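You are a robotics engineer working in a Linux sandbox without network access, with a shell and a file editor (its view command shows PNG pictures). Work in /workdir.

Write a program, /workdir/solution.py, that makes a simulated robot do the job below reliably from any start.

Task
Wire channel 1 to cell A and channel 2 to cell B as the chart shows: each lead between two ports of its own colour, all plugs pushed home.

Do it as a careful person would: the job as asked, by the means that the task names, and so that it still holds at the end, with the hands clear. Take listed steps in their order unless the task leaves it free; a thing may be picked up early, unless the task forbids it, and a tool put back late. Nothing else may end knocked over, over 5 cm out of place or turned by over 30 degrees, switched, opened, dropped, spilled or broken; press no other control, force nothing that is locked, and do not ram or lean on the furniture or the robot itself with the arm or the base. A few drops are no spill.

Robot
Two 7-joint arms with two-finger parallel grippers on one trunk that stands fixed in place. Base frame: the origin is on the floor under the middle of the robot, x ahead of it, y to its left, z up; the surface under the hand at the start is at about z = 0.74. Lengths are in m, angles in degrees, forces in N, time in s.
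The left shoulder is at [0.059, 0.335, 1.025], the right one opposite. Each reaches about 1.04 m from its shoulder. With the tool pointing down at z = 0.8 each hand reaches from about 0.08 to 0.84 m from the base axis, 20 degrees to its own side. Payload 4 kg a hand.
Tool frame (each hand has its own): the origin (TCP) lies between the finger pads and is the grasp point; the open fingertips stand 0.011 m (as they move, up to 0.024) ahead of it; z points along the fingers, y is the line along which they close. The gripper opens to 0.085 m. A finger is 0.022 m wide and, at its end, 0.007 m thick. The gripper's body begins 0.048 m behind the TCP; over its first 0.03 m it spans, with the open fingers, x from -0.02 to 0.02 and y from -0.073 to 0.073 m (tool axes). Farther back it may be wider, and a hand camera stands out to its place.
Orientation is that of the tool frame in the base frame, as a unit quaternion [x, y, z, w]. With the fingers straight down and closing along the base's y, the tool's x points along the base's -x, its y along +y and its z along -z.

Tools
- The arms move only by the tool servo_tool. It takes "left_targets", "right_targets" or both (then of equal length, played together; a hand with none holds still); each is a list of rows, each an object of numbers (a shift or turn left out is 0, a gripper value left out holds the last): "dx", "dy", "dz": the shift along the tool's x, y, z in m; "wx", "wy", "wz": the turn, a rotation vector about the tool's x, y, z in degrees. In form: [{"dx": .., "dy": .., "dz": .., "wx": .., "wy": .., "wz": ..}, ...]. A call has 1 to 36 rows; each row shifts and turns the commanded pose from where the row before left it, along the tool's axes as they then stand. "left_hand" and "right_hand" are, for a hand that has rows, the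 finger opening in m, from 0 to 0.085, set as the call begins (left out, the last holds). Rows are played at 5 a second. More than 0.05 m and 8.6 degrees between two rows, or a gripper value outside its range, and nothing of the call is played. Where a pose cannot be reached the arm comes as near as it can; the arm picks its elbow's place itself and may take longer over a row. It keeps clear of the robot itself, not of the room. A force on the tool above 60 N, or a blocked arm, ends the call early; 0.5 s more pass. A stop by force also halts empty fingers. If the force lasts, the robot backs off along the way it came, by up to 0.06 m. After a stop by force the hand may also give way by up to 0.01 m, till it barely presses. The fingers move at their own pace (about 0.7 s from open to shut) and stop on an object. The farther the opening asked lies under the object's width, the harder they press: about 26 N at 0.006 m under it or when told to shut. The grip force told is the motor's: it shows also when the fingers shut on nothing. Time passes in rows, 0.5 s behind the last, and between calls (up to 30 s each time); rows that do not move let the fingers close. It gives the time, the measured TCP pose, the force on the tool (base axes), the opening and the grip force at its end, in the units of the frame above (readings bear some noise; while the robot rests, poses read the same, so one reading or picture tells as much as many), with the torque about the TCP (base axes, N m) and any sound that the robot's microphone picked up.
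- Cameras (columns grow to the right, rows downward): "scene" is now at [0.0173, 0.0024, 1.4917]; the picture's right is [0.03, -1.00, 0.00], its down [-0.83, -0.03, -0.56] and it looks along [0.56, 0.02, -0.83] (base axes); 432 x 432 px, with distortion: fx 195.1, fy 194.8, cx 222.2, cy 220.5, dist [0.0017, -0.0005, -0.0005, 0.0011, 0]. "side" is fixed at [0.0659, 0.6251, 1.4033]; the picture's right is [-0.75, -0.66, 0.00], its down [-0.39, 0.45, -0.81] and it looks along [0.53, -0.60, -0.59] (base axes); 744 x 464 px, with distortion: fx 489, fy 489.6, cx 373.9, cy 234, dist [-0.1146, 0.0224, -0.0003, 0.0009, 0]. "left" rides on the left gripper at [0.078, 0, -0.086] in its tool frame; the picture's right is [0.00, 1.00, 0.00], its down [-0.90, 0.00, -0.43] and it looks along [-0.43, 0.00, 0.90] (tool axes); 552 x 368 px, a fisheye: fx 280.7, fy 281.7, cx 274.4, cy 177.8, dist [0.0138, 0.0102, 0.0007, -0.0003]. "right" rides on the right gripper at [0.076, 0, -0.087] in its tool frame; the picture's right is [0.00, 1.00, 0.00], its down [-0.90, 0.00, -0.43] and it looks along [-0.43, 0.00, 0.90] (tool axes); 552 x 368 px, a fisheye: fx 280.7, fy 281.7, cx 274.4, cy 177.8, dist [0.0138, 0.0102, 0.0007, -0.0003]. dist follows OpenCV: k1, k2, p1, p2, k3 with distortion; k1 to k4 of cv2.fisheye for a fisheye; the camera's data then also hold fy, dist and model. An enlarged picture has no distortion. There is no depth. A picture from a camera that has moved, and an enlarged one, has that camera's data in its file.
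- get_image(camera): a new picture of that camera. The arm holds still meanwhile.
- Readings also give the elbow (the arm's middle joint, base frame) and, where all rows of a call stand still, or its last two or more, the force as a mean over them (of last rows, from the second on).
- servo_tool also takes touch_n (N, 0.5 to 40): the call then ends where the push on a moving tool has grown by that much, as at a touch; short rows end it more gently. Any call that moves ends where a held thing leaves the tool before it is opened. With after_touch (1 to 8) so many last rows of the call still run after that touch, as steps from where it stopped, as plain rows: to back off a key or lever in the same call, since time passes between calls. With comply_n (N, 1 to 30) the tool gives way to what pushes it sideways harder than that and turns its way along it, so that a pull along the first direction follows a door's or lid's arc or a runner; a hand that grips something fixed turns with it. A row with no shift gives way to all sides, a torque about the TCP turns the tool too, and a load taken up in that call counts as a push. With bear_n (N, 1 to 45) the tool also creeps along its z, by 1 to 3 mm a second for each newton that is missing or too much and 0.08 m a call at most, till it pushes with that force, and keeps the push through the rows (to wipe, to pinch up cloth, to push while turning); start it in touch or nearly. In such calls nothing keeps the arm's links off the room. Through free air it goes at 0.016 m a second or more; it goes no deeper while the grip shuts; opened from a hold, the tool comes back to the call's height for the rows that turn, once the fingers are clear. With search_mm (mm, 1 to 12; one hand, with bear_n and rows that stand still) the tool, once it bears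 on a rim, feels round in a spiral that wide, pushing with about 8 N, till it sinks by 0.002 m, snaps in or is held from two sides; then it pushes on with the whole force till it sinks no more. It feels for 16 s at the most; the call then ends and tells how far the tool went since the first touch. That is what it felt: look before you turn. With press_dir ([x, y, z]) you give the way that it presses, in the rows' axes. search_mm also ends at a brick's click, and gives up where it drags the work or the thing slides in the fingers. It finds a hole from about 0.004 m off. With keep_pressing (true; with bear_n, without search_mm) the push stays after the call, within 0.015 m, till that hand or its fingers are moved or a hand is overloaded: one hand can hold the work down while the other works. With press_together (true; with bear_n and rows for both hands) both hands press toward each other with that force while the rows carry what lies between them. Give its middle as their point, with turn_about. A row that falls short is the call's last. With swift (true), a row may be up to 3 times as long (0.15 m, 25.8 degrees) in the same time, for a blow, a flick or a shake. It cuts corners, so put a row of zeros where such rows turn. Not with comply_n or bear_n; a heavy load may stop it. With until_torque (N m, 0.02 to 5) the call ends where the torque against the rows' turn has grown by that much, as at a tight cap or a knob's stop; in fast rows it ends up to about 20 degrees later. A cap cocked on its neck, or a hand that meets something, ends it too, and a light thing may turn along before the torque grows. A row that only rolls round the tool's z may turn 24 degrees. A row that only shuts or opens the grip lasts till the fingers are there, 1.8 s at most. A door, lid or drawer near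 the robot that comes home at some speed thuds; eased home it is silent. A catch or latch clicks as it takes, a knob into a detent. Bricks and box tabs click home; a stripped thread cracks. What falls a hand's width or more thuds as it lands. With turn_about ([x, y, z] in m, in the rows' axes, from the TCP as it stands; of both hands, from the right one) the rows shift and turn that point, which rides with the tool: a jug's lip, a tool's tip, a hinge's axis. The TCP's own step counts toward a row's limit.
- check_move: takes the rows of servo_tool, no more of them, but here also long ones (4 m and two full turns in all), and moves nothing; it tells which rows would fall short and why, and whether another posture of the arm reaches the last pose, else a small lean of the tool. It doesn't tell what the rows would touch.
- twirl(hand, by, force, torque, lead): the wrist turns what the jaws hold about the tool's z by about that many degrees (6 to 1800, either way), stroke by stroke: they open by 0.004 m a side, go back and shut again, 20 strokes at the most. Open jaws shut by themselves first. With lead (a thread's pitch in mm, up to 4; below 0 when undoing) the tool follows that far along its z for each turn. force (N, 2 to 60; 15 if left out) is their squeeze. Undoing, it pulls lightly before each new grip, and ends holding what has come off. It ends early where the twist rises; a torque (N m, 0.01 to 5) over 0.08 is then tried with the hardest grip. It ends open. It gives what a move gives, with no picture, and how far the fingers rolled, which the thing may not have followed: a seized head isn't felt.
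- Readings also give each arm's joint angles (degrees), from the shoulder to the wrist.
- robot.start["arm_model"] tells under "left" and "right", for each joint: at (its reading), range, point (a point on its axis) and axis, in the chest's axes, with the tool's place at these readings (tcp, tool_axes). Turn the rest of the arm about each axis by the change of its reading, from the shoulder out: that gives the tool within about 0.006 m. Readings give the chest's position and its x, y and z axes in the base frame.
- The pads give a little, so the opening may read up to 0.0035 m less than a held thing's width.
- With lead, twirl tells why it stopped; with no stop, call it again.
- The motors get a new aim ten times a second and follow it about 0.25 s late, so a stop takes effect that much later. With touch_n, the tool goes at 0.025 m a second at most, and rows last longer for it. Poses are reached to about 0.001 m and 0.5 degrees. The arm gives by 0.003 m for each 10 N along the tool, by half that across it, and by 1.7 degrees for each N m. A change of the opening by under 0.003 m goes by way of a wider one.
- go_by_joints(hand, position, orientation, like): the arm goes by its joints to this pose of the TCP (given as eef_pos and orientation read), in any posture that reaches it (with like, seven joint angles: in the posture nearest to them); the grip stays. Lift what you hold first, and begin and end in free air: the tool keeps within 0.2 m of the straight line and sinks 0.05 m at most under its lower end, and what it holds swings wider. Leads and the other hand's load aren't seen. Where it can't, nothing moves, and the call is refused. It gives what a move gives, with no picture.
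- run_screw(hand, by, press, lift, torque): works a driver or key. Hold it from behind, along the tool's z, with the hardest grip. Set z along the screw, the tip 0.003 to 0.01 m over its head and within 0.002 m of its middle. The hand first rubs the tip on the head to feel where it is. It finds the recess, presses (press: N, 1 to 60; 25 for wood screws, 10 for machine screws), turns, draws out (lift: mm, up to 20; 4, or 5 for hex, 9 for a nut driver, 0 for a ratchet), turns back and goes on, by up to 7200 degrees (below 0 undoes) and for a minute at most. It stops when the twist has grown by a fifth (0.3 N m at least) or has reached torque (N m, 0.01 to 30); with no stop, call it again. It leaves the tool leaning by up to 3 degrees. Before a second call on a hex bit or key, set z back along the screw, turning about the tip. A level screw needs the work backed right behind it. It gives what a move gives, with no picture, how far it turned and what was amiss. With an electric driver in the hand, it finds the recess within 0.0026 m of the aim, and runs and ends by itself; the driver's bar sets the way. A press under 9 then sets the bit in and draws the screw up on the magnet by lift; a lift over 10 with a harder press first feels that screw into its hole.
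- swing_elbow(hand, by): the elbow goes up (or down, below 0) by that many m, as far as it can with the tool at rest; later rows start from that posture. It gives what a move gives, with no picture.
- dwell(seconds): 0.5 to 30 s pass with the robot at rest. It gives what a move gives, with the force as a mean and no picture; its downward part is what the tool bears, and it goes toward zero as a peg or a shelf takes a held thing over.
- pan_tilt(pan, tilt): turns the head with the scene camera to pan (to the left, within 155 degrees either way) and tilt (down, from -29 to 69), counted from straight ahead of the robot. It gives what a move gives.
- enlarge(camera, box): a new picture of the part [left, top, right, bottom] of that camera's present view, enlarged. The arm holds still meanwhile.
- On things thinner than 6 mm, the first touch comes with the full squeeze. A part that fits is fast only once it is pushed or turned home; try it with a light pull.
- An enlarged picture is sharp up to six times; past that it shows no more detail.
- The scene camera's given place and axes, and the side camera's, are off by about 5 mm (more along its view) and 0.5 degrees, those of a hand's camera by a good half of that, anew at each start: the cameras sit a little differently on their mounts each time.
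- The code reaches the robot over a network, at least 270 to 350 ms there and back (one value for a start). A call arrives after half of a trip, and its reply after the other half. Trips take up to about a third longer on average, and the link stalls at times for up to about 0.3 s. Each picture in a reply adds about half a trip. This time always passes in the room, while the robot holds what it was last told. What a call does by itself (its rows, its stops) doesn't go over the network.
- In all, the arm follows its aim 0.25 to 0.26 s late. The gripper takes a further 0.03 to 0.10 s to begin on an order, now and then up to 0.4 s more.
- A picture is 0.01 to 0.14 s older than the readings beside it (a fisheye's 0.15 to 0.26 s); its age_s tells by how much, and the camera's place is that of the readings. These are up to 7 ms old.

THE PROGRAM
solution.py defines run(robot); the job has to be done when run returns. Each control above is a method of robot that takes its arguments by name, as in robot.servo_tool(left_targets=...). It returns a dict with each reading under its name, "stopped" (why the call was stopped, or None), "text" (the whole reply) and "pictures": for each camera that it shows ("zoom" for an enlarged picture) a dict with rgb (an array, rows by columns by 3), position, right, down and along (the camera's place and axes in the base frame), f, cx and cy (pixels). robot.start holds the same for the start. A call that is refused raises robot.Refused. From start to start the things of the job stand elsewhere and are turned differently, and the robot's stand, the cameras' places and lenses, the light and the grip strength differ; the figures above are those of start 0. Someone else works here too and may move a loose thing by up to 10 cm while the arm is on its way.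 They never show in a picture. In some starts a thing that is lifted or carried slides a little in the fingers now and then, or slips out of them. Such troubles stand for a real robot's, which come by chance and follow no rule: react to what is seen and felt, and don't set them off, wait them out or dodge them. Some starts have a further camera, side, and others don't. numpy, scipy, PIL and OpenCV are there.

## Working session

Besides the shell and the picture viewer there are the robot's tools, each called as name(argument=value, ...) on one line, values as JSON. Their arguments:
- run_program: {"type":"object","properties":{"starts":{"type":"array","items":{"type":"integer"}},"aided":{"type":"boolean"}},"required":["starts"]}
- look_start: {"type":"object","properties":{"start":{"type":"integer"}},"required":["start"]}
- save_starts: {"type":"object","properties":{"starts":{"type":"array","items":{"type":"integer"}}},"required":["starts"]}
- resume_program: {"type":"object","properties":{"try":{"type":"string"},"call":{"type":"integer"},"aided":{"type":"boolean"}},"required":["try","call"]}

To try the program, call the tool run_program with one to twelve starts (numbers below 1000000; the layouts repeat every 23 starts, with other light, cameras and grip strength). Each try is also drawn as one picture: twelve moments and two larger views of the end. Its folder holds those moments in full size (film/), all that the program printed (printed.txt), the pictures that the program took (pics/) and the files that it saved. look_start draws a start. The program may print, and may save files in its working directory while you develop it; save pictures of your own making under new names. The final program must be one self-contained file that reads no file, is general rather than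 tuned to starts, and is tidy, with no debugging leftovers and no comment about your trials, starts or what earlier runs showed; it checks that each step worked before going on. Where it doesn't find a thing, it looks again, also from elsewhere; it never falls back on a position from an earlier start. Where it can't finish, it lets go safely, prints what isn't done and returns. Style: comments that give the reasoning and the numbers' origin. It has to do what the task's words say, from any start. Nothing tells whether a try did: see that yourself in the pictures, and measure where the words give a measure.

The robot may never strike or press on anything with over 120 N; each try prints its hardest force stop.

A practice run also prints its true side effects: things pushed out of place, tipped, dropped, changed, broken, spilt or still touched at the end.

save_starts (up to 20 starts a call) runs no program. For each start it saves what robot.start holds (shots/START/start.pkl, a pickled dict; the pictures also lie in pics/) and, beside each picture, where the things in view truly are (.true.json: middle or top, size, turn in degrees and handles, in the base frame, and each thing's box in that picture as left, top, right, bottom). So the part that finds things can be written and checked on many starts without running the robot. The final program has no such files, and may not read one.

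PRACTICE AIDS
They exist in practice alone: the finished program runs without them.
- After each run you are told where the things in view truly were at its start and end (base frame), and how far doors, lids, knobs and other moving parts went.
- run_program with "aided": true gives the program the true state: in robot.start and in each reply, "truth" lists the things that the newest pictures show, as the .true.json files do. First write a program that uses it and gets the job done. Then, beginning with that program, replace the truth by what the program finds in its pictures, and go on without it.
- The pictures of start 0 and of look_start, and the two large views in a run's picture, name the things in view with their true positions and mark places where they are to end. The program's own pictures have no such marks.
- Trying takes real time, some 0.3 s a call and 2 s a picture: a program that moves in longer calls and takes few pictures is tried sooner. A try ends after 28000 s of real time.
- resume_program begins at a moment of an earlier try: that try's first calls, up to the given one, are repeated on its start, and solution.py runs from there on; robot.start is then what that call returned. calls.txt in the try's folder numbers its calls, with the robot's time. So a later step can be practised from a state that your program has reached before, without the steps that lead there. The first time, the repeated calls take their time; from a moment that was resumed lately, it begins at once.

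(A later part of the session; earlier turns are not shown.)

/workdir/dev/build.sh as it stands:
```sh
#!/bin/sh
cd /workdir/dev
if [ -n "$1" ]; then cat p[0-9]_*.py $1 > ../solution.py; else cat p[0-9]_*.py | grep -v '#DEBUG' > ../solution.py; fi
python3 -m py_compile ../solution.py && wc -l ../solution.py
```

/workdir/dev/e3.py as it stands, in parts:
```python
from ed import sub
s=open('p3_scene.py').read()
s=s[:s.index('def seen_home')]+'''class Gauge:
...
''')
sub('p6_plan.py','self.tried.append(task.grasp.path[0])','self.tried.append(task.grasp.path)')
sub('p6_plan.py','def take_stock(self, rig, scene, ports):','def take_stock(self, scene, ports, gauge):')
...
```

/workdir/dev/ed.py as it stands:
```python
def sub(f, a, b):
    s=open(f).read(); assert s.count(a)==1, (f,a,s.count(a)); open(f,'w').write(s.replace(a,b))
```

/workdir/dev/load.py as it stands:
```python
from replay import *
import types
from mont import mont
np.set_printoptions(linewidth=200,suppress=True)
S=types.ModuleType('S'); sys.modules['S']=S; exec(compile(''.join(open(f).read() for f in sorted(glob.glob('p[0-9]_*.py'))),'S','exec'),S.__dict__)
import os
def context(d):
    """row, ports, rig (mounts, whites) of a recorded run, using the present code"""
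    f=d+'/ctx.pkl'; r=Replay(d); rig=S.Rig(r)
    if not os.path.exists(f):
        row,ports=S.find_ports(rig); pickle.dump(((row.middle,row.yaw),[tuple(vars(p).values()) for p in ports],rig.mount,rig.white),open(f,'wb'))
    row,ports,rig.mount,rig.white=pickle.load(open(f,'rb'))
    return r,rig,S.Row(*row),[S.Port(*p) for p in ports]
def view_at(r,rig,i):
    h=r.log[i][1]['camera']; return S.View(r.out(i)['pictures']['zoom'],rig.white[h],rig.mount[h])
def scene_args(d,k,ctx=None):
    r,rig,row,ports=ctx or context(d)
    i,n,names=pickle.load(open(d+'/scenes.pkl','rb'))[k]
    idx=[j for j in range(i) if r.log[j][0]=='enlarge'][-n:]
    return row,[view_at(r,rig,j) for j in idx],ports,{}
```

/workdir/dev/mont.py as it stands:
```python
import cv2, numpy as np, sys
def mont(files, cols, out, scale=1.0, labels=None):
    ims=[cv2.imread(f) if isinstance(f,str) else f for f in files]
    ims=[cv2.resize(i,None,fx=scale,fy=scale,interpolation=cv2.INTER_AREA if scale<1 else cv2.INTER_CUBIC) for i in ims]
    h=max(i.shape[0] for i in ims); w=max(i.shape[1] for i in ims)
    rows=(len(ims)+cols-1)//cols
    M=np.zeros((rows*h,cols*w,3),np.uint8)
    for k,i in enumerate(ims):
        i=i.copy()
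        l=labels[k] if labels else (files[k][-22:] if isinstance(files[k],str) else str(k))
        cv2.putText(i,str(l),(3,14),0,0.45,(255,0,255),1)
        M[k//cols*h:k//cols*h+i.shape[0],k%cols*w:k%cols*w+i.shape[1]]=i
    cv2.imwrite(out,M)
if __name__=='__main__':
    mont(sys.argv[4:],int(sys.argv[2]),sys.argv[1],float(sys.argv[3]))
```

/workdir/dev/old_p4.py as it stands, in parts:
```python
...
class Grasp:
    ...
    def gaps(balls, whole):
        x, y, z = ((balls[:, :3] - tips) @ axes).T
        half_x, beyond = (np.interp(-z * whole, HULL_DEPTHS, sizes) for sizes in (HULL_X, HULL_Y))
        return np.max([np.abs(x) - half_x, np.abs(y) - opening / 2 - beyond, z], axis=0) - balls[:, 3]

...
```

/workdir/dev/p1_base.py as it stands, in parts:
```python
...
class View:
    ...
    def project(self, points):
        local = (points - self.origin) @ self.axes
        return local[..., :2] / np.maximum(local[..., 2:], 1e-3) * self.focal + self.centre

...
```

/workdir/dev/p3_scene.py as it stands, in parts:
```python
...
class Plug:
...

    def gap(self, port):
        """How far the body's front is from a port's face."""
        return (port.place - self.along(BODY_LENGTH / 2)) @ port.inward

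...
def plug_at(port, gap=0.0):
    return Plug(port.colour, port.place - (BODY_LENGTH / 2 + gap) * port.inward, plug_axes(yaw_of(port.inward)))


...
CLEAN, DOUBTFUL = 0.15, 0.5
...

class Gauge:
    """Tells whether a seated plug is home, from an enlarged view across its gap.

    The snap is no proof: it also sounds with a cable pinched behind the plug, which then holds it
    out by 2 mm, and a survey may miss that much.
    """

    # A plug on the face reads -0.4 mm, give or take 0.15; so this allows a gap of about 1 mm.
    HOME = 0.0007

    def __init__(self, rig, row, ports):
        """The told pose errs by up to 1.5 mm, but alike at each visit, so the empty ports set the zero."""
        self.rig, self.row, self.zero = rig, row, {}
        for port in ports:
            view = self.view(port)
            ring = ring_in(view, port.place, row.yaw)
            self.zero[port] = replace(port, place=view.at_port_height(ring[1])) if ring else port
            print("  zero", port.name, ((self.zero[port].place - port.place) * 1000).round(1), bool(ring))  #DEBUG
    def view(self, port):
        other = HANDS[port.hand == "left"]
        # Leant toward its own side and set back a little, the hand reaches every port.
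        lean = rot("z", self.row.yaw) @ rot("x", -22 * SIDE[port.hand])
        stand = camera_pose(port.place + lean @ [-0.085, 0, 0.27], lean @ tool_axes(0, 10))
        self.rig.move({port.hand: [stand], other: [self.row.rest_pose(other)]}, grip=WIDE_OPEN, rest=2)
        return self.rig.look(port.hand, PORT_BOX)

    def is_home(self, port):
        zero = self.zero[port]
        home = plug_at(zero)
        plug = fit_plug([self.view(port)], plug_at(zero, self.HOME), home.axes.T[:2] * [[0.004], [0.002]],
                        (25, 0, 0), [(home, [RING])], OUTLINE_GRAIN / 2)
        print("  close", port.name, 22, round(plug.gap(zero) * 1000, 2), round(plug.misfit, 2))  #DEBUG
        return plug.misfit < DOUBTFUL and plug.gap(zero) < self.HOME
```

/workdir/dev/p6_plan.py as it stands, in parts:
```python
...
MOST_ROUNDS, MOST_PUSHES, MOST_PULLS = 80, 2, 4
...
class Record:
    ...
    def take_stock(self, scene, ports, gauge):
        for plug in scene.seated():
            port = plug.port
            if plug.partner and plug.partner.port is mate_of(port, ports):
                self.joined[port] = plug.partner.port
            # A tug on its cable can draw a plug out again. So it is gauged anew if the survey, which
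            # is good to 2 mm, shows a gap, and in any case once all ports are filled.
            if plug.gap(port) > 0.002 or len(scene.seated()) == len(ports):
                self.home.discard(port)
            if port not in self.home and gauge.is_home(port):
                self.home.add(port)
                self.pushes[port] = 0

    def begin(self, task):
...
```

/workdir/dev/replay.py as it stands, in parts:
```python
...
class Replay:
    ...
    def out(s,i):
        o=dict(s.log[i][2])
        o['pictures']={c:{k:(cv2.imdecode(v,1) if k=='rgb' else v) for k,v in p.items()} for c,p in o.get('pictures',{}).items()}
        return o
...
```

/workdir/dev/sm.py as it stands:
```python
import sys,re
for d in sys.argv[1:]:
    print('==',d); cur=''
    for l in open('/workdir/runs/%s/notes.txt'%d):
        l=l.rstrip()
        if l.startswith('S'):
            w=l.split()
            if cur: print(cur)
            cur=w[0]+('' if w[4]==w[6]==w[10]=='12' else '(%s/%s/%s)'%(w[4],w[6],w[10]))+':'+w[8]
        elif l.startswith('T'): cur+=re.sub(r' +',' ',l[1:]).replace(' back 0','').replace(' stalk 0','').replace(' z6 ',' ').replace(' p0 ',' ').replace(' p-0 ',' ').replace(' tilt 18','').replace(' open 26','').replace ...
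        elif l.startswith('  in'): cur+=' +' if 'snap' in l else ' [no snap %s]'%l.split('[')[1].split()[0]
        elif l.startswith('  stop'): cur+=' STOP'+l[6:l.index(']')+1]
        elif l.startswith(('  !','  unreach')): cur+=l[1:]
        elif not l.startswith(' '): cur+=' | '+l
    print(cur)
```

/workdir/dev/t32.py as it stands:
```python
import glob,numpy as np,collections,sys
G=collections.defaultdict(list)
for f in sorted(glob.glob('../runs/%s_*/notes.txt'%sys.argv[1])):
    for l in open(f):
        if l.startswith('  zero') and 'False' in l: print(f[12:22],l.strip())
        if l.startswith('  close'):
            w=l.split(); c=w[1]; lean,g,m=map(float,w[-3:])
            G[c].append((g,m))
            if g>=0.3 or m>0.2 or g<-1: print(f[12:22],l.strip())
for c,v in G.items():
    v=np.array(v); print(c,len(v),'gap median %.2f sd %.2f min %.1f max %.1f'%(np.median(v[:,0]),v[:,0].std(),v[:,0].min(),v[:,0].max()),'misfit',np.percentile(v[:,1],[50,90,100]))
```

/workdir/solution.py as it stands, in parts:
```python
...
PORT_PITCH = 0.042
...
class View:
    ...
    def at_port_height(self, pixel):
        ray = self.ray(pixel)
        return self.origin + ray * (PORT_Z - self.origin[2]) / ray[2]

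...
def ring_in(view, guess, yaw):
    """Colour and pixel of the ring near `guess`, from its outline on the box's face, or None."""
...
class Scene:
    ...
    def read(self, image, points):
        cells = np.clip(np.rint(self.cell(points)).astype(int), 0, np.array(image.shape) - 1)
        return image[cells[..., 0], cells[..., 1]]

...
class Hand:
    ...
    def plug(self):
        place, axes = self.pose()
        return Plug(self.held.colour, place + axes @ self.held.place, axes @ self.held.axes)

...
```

```bash
cd /workdir/dev; python3 sm.py 021_start5 021_start6 021_start42 | cut -c1-170; python3 t32.py 021
```

```text
== 021_start5
S0:0 red ch2 right 98 -43 yaw 6 c1/0 +
S1:1 red cell B right 59 -98 yaw -19 c4/4 tilt 28 open 20 entry [-13. 0.] +
S2:2 green ch1 left 98 245 yaw 9 c1/0 +
S3:3 green cell A left 98 279 z5 yaw 61 p5 c0/0 tilt 13 +
S4:4 red ch1 left 80 112 yaw 11 c1/0 +
S5:5 red cell A left 42 173 yaw 11 c3/3 tilt 28 entry [ -3. -12.] +
S6:6 yellow shift right 44 -115 yaw -3 to 75 -115 yaw 0 c-11/0
S7:6 green ch2 right 161 -185 yaw 5 c4/3 entry [0. 0.] back 11 +
S8:7 green ch2 PUSH right 15 -75 z45 yaw -0 c0/0 [no snap 18.5]
S9:7 green ch2 PUSH right 15 -75 z45 yaw -0 c0/0 [no snap 18.9]
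S10:7 green shift PULL right 15 -74 z45 yaw -0 to 90 -34 yaw 0 c12/6 entry [-13. -0.]
S11:6 green ch2 right 101 -46 z13 yaw 5 p-8 c1/0 tilt 26 back 17 +
S12:7 green cell B right 135 -224 yaw -60 c0/0 +
S13:8 yellow cell A left 56 38 yaw -12 c5/0 +
S14:9 yellow ch1 left 79 35 yaw -48 c0/0 +
S15:10 yellow ch2 right 69 -114 yaw 4 c1/0 +
S16:11 yellow shift right 25 -161 z5 yaw 5 to 75 -151 yaw 0 c14/4 tilt 8 open 18 entry [-40. 0.] stalk 15
S17:11 yellow cell B right 54 -170 yaw -16 c4/4 open 17 back 10 +
S18:12 red cell A PUSH left 16 232 z47 yaw 0 c0/0 [no snap 18.]
S19:12 red cell A PUSH left 16 233 z48 yaw 0 c0/0 [no snap 17.3]
S20:12 red shift PULL left 16 232 z47 yaw 0 to 75 282 yaw 0 c12/6 entry [-13. 0.] STOP [ 2.4 -2.3  1.4] STOP [ 2.8 -0.5 -0.6]
S21:11 red shift left 50 311 z25 yaw 58 to 75 301 yaw 0 c17/8 tilt 8 open 11 entry [-35. 20.] stalk 10 ! the fingers did not close on the cable.
S22:11 red shift left 45 302 z33 yaw 54 to 75 292 yaw 0 c17/7 tilt 8 open 18 entry [-95. 0.] stalk 70
S23:11 red cell A left 138 298 yaw 51 c0/0 +
S24:12 | gaps [0.2, 0.2, -0.8, -0.7, 0.4, 1.2, 0.5, 0.3, 0.4, -0.4, 0.8, -0.7] | All twelve plugs are home.
== 021_start6
S0:0 red shift left 169 84 yaw 2 to 210 134 yaw 0 c-7/1 open 20
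S1:0 green ch1 left 93 197 yaw 14 c1/0 +
S2:1 green cell A left 98 237 yaw 39 c0/0 +
S3:2 yellow ch1 left 46 71 yaw 3 c4/3 entry [ -3. -28.] ! the fingers met something on the way in. STOP [-1.8  1.7 -0.2]
S4:2 red cell A left 183 118 yaw 13 c4/2 back 12 +
S5:3 unreachable -132 0 unreachable -132 0 unreachable -132 1 unreachable -132 12 unreachable -132 12 unreachable -132 12 red shift left 138 26 yaw -132 to 120 16 yaw -42
S6:3 unreachable -82 0 unreachable -82 0 unreachable -82 1 unreachable -82 9 red shift right 98 16 z8 yaw -82 to 105 36 yaw 0 c10/0 tilt 10 entry [-3. -1.]
S7:3 red ch1 right 96 32 yaw -64 c1/1 entry [-8. 0.] +
S8:4 yellow ch1 left 47 71 yaw 4 c3/3 tilt 28 back 33 +
S9:5 yellow cell A left 49 112 yaw 19 c7/7 tilt 28 entry [-13. -37.] back 45 +
S10:6 green shift right 117 -230 yaw 11 to 75 -190 yaw 0 c-11/0
S11:6 yellow ch2 right 111 -111 yaw 1 c1/0 +
S12:7 yellow shift right 56 -182 yaw -22 to 75 -162 yaw 0 c13/3 tilt 0 open 18 entry [-45. 0.] stalk 20
S13:7 yellow cell B right 61 -180 yaw -26 c11/11 tilt 28 open 17 entry [-13. -0.] [no snap 18.7] + STOP [-0.5  0.4  0.7]
S14:8 green ch2 right 76 -194 yaw -1 c1/0 +
S15:9 green ch2 PUSH right 14 -75 z45 yaw 0 c0/0 [no snap 19.]
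S16:9 green ch2 PUSH right 14 -74 z45 yaw 0 c0/0 [no snap 19.]
S17:9 green shift PULL right 15 -75 z44 yaw 0 to 135 -85 yaw 0 c11/6 entry [-13. -0.]
S18:8 green ch2 right 92 -78 yaw 16 c8/4 tilt 28 entry [-13. -0.] +
S19:9 green shift right 19 -289 z5 yaw -42 to 75 -259 yaw 0 c20/9 tilt 8 open 18 entry [-80. -28.] stalk 55
S20:9 green cell B right 64 -273 yaw -19 c0/0 +
S21:10 red cell B right 83 -62 yaw -7 c4/1 tilt 28 back 20 +
S22:11 red ch2 right 83 -39 yaw 50 c0/0 +
S23:12 red cell A PUSH left 16 232 z46 yaw 0 c0/0 [no snap 17.6]
S24:12 red cell A PUSH left 16 233 z46 yaw 0 c0/0 [no snap 17.2] STOP [ 0.  -0.3  0.3]
S25:12 red shift PULL left 16 233 z46 yaw 0 to 105 253 yaw 0 c12/6 entry [-13. 0.] STOP [ 1.9 -0.1  0.8] STOP [ 3.2 -1.3  0.3]
S26:11 red cell A left 90 268 z9 yaw 26 p-11 c3/3 tilt 29 entry [-0. 29.] +
S27:12 | gaps [0.7, 0.8, 0.8, 0.4, 0.7, 0.8, -0.1, -0.4, 0.6, -0.3, 1.0, -0.6] | All twelve plugs are home.
== 021_start42
S0:0 red shift left 116 116 yaw 28 to 195 76 yaw -0 c-15/0
S1:0 green ch1 left 104 247 yaw 10 c1/0 +
S2:1 green cell A left 104 282 yaw 64 c0/0 +
S3:2 yellow ch1 left 126 13 yaw 2 c6/0 +
S4:3 yellow cell A left 121 93 z5 yaw 14 p7 c4/4 tilt 11 entry [ -1. -37.] +
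S5:4 red ch2 right 85 118 z7 yaw 10 p8 c6/5 tilt 10 entry [-1. 36.] +
S6:5 red cell B right 136 -86 yaw -57 c0/0 +
S7:6 red ch1 left 80 92 z8 yaw 30 p15 c4/3 tilt 3 entry [ -2. -12.] +
S8:7 red cell A left 164 176 yaw 88 c0/0 +
S9:8 yellow cell B right 39 -150 yaw -2 c1/0 ! another cable runs between the fingers.
S10:8 yellow cell B right 39 -150 yaw -1 c5/5 entry [ -3. -12.] ! another cable runs between the fingers.
S11:8 yellow cell B right 39 -152 yaw -2 c7/7 entry [-3. 12.] ! another cable runs between the fingers.
S12:8 yellow ch2 right 38 -108 yaw -1 c0/0 +
S13:9 yellow cell B right 31 -156 yaw -1 c8/8 open 17 ! another cable runs between the fingers.
S14:9 yellow cell B right 31 -158 yaw -1 c10/10 entry [-13. 0.] ! another cable runs between the fingers.
S15:9 yellow cell B right 31 -159 yaw -3 c13/13 tilt 28 entry [ -3. -12.] ! another cable runs between the fingers.
S16:9 yellow cell B right 30 -159 yaw -2 c15/15 tilt 28 entry [0. 0.] ! another cable runs between the fingers.
S17:9 yellow shift right 33 -166 z5 yaw -9 to 75 -206 yaw -0 c15/5 tilt 8 open 18 entry [-65. 0.] stalk 40
S18:9 yellow cell B right 68 -215 yaw -27 c3/3 tilt 28 entry [-13. 0.] back 30 +
S19:10 green ch2 right 99 -248 yaw 24 c1/0 back 15 +
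S20:11 green ch2 PUSH right 15 -75 z46 yaw -0 c0/0 [no snap 17.8]
S21:11 green ch2 PUSH right 15 -75 z45 yaw -0 c0/0 [no snap 18.1]
S22:11 green shift PULL right 15 -75 z45 yaw -0 to 105 -75 yaw -0 c11/6 entry [-13. 0.] STOP [ 2.5 -3.1  0.3]
S23:10 green ch2 right 78 -68 z19 yaw 28 p7 c5/4 tilt 11 entry [-13. -0.] +
S24:11 green ch2 PUSH right 16 -75 z44 yaw -0 c0/0 [no snap 18.1]
S25:11 green cell B right 82 -258 yaw -47 c2/2 tilt 10 open 17 entry [0. 0.] +
S26:12 red cell A PUSH left 16 232 z47 yaw 0 c0/0 [no snap 17.7]
S27:12 red cell A PUSH left 16 232 z47 yaw 0 c0/0 [no snap 17.7]
S28:12 red shift PULL left 16 232 z47 yaw 0 to 75 192 yaw -0 c10/6 entry [-13. -0.]
S29:11 red cell A left 69 195 yaw 24 c1/1 tilt 28 entry [-8. 0.] +
S30:12 | gaps [0.3, 0.5, 0.3, 0.1, -0.3, 0.2, 0.2, 0.2, 1.0, 0.1, 1.1, 0.1] | All twelve plugs are home.
start42/no close green port of channel 2 22 1.31 0.07
start6/not close green port of channel 1 22 0.61 0.09
start6/not close green port of channel 1 22 0.71 0.09
start6/not close green port of channel 1 22 0.67 0.09
start6/not close yellow port of cell A 22 0.32 0.02
start6/not close green port of channel 1 22 0.54 0.09
green 92 gap median -0.43 sd 0.37 min -1.0 max 1.3 misfit [0.04 0.06 0.09]
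yellow 78 gap median -0.30 sd 0.22 min -0.7 max 0.3 misfit [0.02 0.03 0.04]
red 79 gap median -0.42 sd 0.23 min -0.8 max 0.3 misfit [0.04 0.05 0.06]
```

```bash
cd /workdir/dev && export OMP_NUM_THREADS=1 OPENBLAS_NUM_THREADS=1 && grep -n "close green port of channel 1\|zero green port of channel 1\|^T" ../runs/021_start6/notes.txt | cut -c1-70 | grep -v "^[0-9]*:T [yr]" && cat > t34.py <<'E'
from load import *
d=sys.argv[1]; k=int(sys.argv[2])
r,rig,row,ports=context(d); port=ports[k]; ims=[]
for j,l in enumerate(r.log):
    if l[0]=='enlarge' and l[1]['box']==S.PORT_BOX and l[1]['camera']==port.hand:
        v=view_at(r,rig,j)
        if np.linalg.norm(v.project(S.plug_at(port).place)-276)<80:
            im=np.asarray(r.out(j)['pictures']['zoom']['rgb'])[...,::-1].copy()
            u=v.project(port.place).astype(int); ims.append(cv2.resize(im[max(u[1]-260,0):u[1]+70,u[0]-100:u[0]+100],(330,545),interpolation=cv2.INTER_CUBIC))
mont(ims[:8],4,'m.png',1)
E
python3 t34.py ../runs/021_start6 4
```

```text
5:  zero green port of channel 1 [-0.1  0.4  0. ] True
17:T green ch1  left from 93 197 z6 yaw 14 p-0  cost 1/0 tilt 18 open 
23:  close green port of channel 1 22 -0.7 0.05
24:T green cell A  left from 98 237 z6 yaw 39 p-0  cost 0/0 tilt 18 op
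79:T green shift  right from 117 -230 z6 yaw 11 p-0 to 75 -190 yaw 0 c
101:T green ch2  right from 76 -194 z6 yaw -1 p-0  cost 1/0 tilt 18 op
108:T green ch2 PUSH right from 14 -75 z45 yaw 0 p-0  cost 0/0 tilt 18
113:T green ch2 PUSH right from 14 -74 z45 yaw 0 p-0  cost 0/0 tilt 18
118:T green shift PULL right from 15 -75 z44 yaw 0 p-0 to 135 -85 yaw 
121:T green ch2  right from 92 -78 z6 yaw 16 p-0  cost 8/4 tilt 28 ope
128:T green shift  right from 19 -289 z5 yaw -42 p-0 to 75 -259 yaw 0 
131:T green cell B  right from 64 -273 z6 yaw -19 p-0  cost 0/0 tilt 1
155:  close green port of channel 1 22 0.61 0.09
171:  close green port of channel 1 22 0.71 0.09
188:  close green port of channel 1 22 0.67 0.09
211:  close green port of channel 1 22 0.54 0.09
```

View /workdir/dev/m.png

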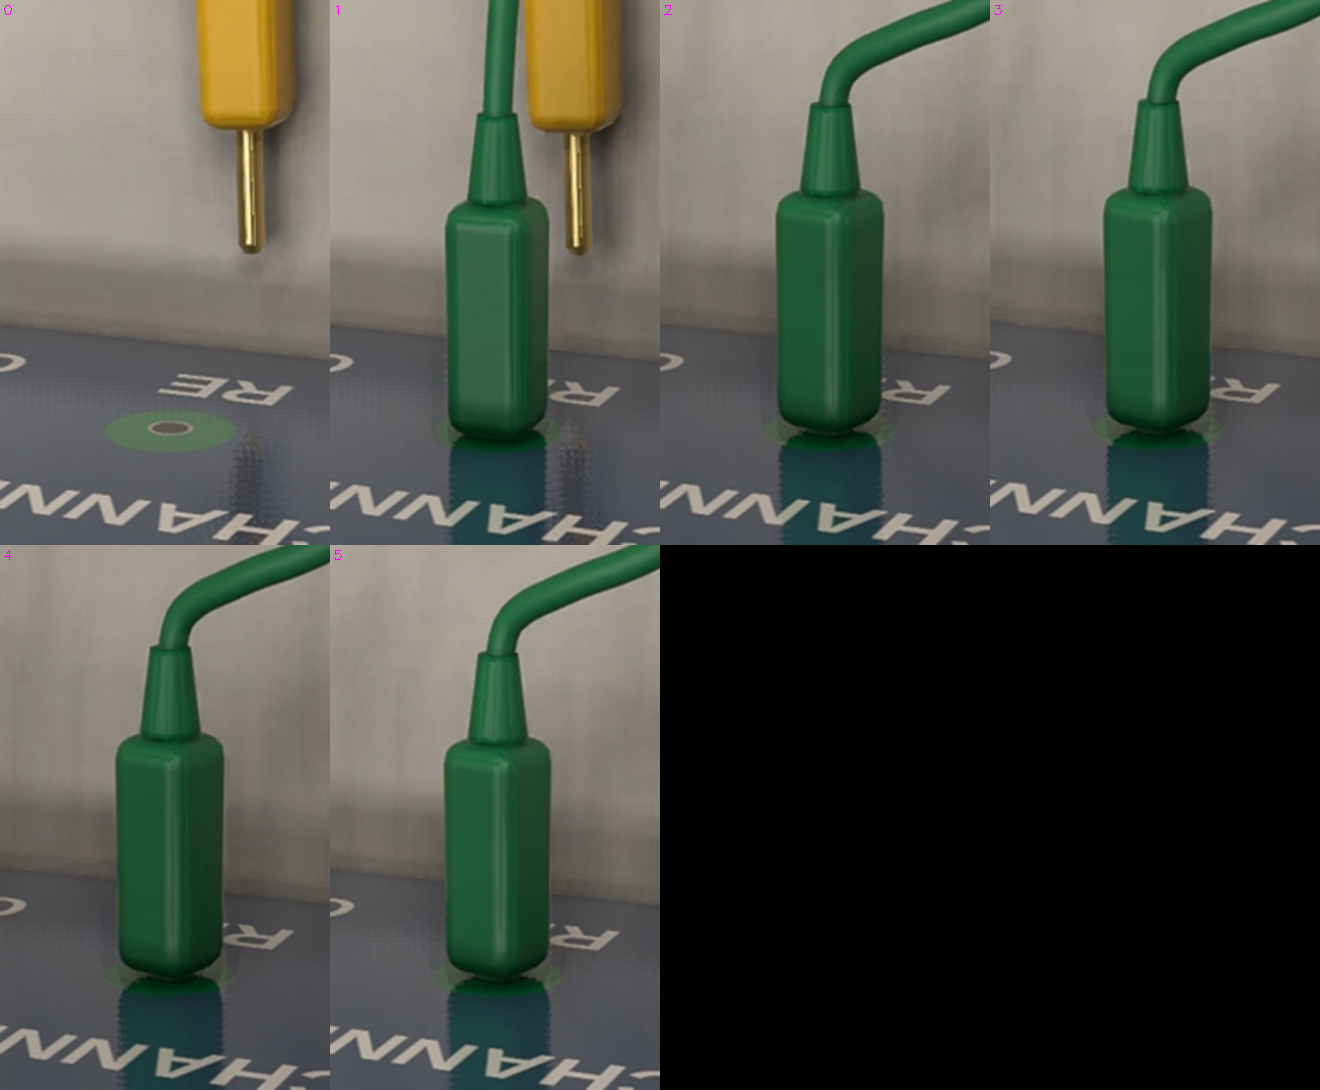

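```bash
cd /workdir/dev && cat > e4.py <<'E'
from ed import sub
sub('p3_scene.py','''    """Tells whether a seated plug is home, from an enlarged view across its gap.

    The snap is no proof: it also sounds with a cable pinched behind the plug, which then holds it
    out by 2 mm, and a survey may miss that much.
    """

    # A plug on the face reads -0.4 mm, give or take 0.15; so this allows a gap of about 1 mm.
    HOME = 0.0007
''','''    """Measures how far a seated plug stands off its port, in an enlarged view across the gap.

    The snap is no proof of being home: it also sounds with a cable pinched behind the plug, which
    then holds it out by 2 mm or more, and a survey may miss that much.
    """

    # What the fit gives for a plug that touches the face, give or take 0.2 mm.
    BIAS = -0.00035
''')
sub('p3_scene.py','''    def is_home(self, port):''','''    def gap(self, port):''')
sub('p3_scene.py','''plug_at(zero, self.HOME)''','''plug_at(zero, FLUSH)''')
sub('p3_scene.py','''        return plug.misfit < DOUBTFUL and plug.gap(zero) < self.HOME
''','''        return plug.gap(zero) - self.BIAS if plug.misfit < DOUBTFUL else np.inf
''')
sub('p3_scene.py','''class Gauge:''','''# The least gap that the gauge can tell from none.
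FLUSH = 0.0007


class Gauge:''')
sub('p6_plan.py','''            if port not in self.home and gauge.is_home(port):
                self.home.add(port)
                self.pushes[port] = 0
''','''            if port in self.home:
                continue
            gap = gauge.gap(port)
            if gap < FLUSH:
                self.pushes[port] = 0
            # What remains after pushing and is too narrow for a cable is the plug's play in its port.
            if gap < (FLUSH if self.pushes[port] < MOST_PUSHES else 2 * FLUSH):
                self.home.add(port)
''')
E
python3 e4.py && ./build.sh && awk 'length>120' ../solution.py; python3 -m pyflakes ../solution.py 2>/dev/null; md5sum ../solution.py; sed -n '/^class Gauge/,/^# ------.*grasps/p' ../solution.py; sed -n '/^class Record/,$p' ../solution.py; grep -n "DEBUG\|describe\|start [0-9]\|trial" ../solution.py
```

```text
1715 ../solution.py
728da09bca6dbd0315cb377041c641e5  ../solution.py
class Gauge:
    """Measures how far a seated plug stands off its port, in an enlarged view across the gap.

    The snap is no proof of being home: it also sounds with a cable pinched behind the plug, which
    then holds it out by 2 mm or more, and a survey may miss that much.
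    """

    # What the fit gives for a plug that touches the face, give or take 0.2 mm.
    BIAS = -0.00035

    def __init__(self, rig, row, ports):
        """The told pose errs by up to 1.5 mm, but alike at each visit, so the empty ports set the zero."""
        self.rig, self.row, self.zero = rig, row, {}
        for port in ports:
            view = self.view(port)
            ring = ring_in(view, port.place, row.yaw)
            self.zero[port] = replace(port, place=view.at_port_height(ring[1])) if ring else port

    def view(self, port):
        other = HANDS[port.hand == "left"]
        # Leant toward its own side and set back a little, the hand reaches every port.
        lean = rot("z", self.row.yaw) @ rot("x", -22 * SIDE[port.hand])
        stand = camera_pose(port.place + lean @ [-0.085, 0, 0.27], lean @ tool_axes(0, 10))
        self.rig.move({port.hand: [stand], other: [self.row.rest_pose(other)]}, grip=WIDE_OPEN, rest=2)
        return self.rig.look(port.hand, PORT_BOX)

    def gap(self, port):
        zero = self.zero[port]
        home = plug_at(zero)
        plug = fit_plug([self.view(port)], plug_at(zero, FLUSH), home.axes.T[:2] * [[0.004], [0.002]],
                        (25, 0, 0), [(home, [RING])], OUTLINE_GRAIN / 2)
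        return plug.gap(zero) - self.BIAS if plug.misfit < DOUBTFUL else np.inf


# -------------------------------------------------------------------------------------- grasps
class Record:
    """What has been tried, and what is known of the ports beyond what a survey shows."""

    def __init__(self):
        self.tried, self.joined, self.home = [], {}, set()
        self.pushes, self.pulls = Counter(), Counter()

    def take_stock(self, scene, ports, gauge):
        for plug in scene.seated():
            port = plug.port
            if plug.partner and plug.partner.port is mate_of(port, ports):
                self.joined[port] = plug.partner.port
            # A tug on its cable can draw a plug out again. So it is gauged anew if the survey, which
            # is good to 2 mm, shows a gap, and in any case once all ports are filled.
            if plug.gap(port) > 0.002 or len(scene.seated()) == len(ports):
                self.home.discard(port)
            if port in self.home:
                continue
            gap = gauge.gap(port)
            if gap < FLUSH:
                self.pushes[port] = 0
            # What remains after pushing and is too narrow for a cable is the plug's play in its port.
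            if gap < (FLUSH if self.pushes[port] < MOST_PUSHES else 2 * FLUSH):
                self.home.add(port)

    def begin(self, task):
        self.tried.append(task.grasp.path)
        seated_in = task.grasp.plug.port
        if seated_in:
            (self.pushes if task.port else self.pulls)[seated_in] += 1
        elif task.port:
            self.home.discard(task.port)
            self.pushes[task.port] = 0
            self.joined.pop(self.joined.pop(task.port, None), None)

    def standing_out(self, scene):
        return [plug for plug in scene.seated() if plug.port not in self.home]

    def to_push(self, scene):
        return [plug for plug in self.standing_out(scene) if self.pushes[plug.port] < MOST_PUSHES]

    def to_pull(self, scene, ports):
        """What pushing does not bring home has something behind it."""
        blocked = [plug for plug in self.standing_out(scene) if self.pushes[plug.port] >= MOST_PUSHES]
        return [plug for plug in blocked + miswired(scene, ports) if self.pulls[plug.port] < MOST_PULLS]

    def faults(self, scene, ports):
        filled = [plug.port for plug in scene.seated()]
        return ([f"the {port.name} is empty" for port in ports if port not in filled]
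                + [f"the plug in the {plug.port.name} is not home" for plug in self.standing_out(scene)]
                + [f"the lead in the {plug.port.name} goes elsewhere" for plug in miswired(scene, ports)])


def wire(rig, hands, row, ports):
    """Works until the wiring is seen to be complete; gives what is still amiss."""
    record, gauge, idle = Record(), Gauge(rig, row, ports), 0
    for count in itertools.count():
        scene = survey(rig, row, ports, record.joined, SECOND_LOOKS[count % len(SECOND_LOOKS)])
        record.take_stock(scene, ports, gauge)
        hand, task = choose(hands, row, ranked_tasks(scene, ports, record))
        idle = 0 if task else idle + 1
        faults = record.faults(scene, ports)
        if count == MOST_ROUNDS or idle > len(SECOND_LOOKS) or not (task or faults):
            return faults
        if not task:
            continue
        record.begin(task)
        try:
            # Only grasps that led nowhere are to be avoided later.
            if hand.perform(task):
                record.tried.pop()
        except Setback as setback:
            print(f"Trying again, as {setback}.")
        hand.let_go()


def run(robot):
    rig = Rig(robot)
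    hands = []
    try:
        row, ports = find_ports(rig)
        hands = [Hand(rig, name, row) for name in HANDS]
        amiss = wire(rig, hands, row, ports)
        rig.move({name: [row.rest_pose(name)] for name in HANDS})
    except (GiveUp, robot.Refused) as trouble:
        amiss = [f"the wiring was broken off: {trouble}"]
        for hand in hands:
            if hand.pose()[0][2] < TABLE_Z + 0.15:
                hand.let_go()
    print("Not done: " + "; ".join(amiss) if amiss else "All twelve plugs are home.")
```

```bash
cd /workdir/dev && export OMP_NUM_THREADS=1 OPENBLAS_NUM_THREADS=1 && cat > e5.py <<'E'
from ed import sub
sub('p3_scene.py','''            ring = ring_in(view, port.place, row.yaw)
            self.zero[port] = replace(port, place=view.at_port_height(ring[1])) if ring else port
            print("  zero", port.name, ((self.zero[port].place - port.place) * 1000).round(1), bool(ring))  #DEBUG
''','''            # A reflection may spoil a ring, but its neighbours show the same error.
            near = [other.place for other in ports if np.linalg.norm(other.place - port.place) < 1.5 * PORT_PITCH]
            errors = [view.at_port_height(ring[1]) - place for place in near if (ring := ring_in(view, place, row.yaw))]
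            self.zero[port] = replace(port, place=port.place + np.mean(errors or [0], axis=0))
            print("  zero", port.name, ((self.zero[port].place - port.place) * 1000).round(1), bool(errors))  #DEBUG
''')
E
python3 e5.py && cat > t35.py <<'E'
# the present Gauge on recorded pictures
from load import *
allg=[]
for d in sorted(glob.glob('../runs/020_*')):
    r,rig,row,ports=context(d)
    idx=[j for j,l in enumerate(r.log) if l[0]=='enlarge' and l[1]['box']==S.PORT_BOX]
    it=iter(idx[:12]+idx[-12:]); S.Gauge.view=lambda s,p: view_at(r,rig,next(it))
    z=[]; S.print=lambda *a: z.append(a)
    g=S.Gauge(rig,row,ports); gaps=np.array([g.gap(p) for p in ports])*1000; allg+=list(gaps)
    print(d[-5:],gaps.round(1),all(a[-1] for a in z[:12]))
print(np.mean(allg),np.std(allg))
E
python3 t35.py; ./build.sh && awk 'length>120' ../solution.py
```

```text
13800 [ 0.8  0.  -0.   0.1  0.   0.4  0.   0.3  0.1  0.1  0.2 -0.1] True
13801 [ 0.1  0.1  0.1 -0.1 -0.4  0.1 -0.1 -0.4  0.1 -0.1 -0.2  0.1] True
13802 [-0.   0.   0.4  0.1  0.   0.1  0.   0.2 -0.  -0.1  0.1  0.2] True
13804 [ 0.2 -0.1 -0.3 -0.   0.3  0.1  0.3  0.1  0.   0.2 -0.1 -0.4] True
13808 [ 0.4 -0.   0.2 -0.  -0.3  0.1  0.  -0.2  0.  -0.   0.2  0.1] True
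13810 [ 0.3  0.1 -0.4  0.3 -0.   0.1 -0.1  0.1  0.1  0.1 -0.2  0.1] True
13812 [ 0.   0.2 -0.   0.2 -0.1  0.1 -0.  -0.1 -0.  -0.1  0.1  0.1] True
13813 [ 0.2 -0.1 -0.2  0.1 -0.2 -0.1  0.5  0.2 -0.3 -0.  -0.1 -0.2] True
13816 [ 0.4  0.3  0.2  0.1 -0.1  0.2  0.1  0.  -0.1 -0.1  0.1 -0. ] True
13817 [-0.4  0.3 -0.1 -0.3  0.3  0.1  0.3  0.   0.2 -0.1 -0.  -0.1] True
13820 [ 0.4  0.  -0.1  0.4  0.1  0.1  0.3 -0.2  0.1 -0.1  0.4  0.2] True
18419 [ 0.2  0.1 -0.4  0.4 -0.1  0.3  0.3 -0.2  0.2 -0.   0.   0.1] True
0.053698306943915225 0.19983646540868596
1717 ../solution.py
```

```bash
cd /workdir/dev && cp ../solution.py final_b.py.txt && wc -l ../solution.py && awk 'length>120' ../solution.py | wc -l && python3 -c "import ast;ast.parse(open('/workdir/solution.py').read())" && grep -n -i -E "open\(|pickle|truth|imwrite|save|debug|trial|start [0-9]" ../solution.py | head -20; md5sum ../solution.py; ls ../runs | tail -5
```

```text
1717 ../solution.py
0
1564:    # Both ends have to be taken, so beginning with the easier one saves nothing.
b535590242582194d2b63d79493a0bcd  ../solution.py
020_start18419
021_start42
021_start5
021_start6
021_start9
```

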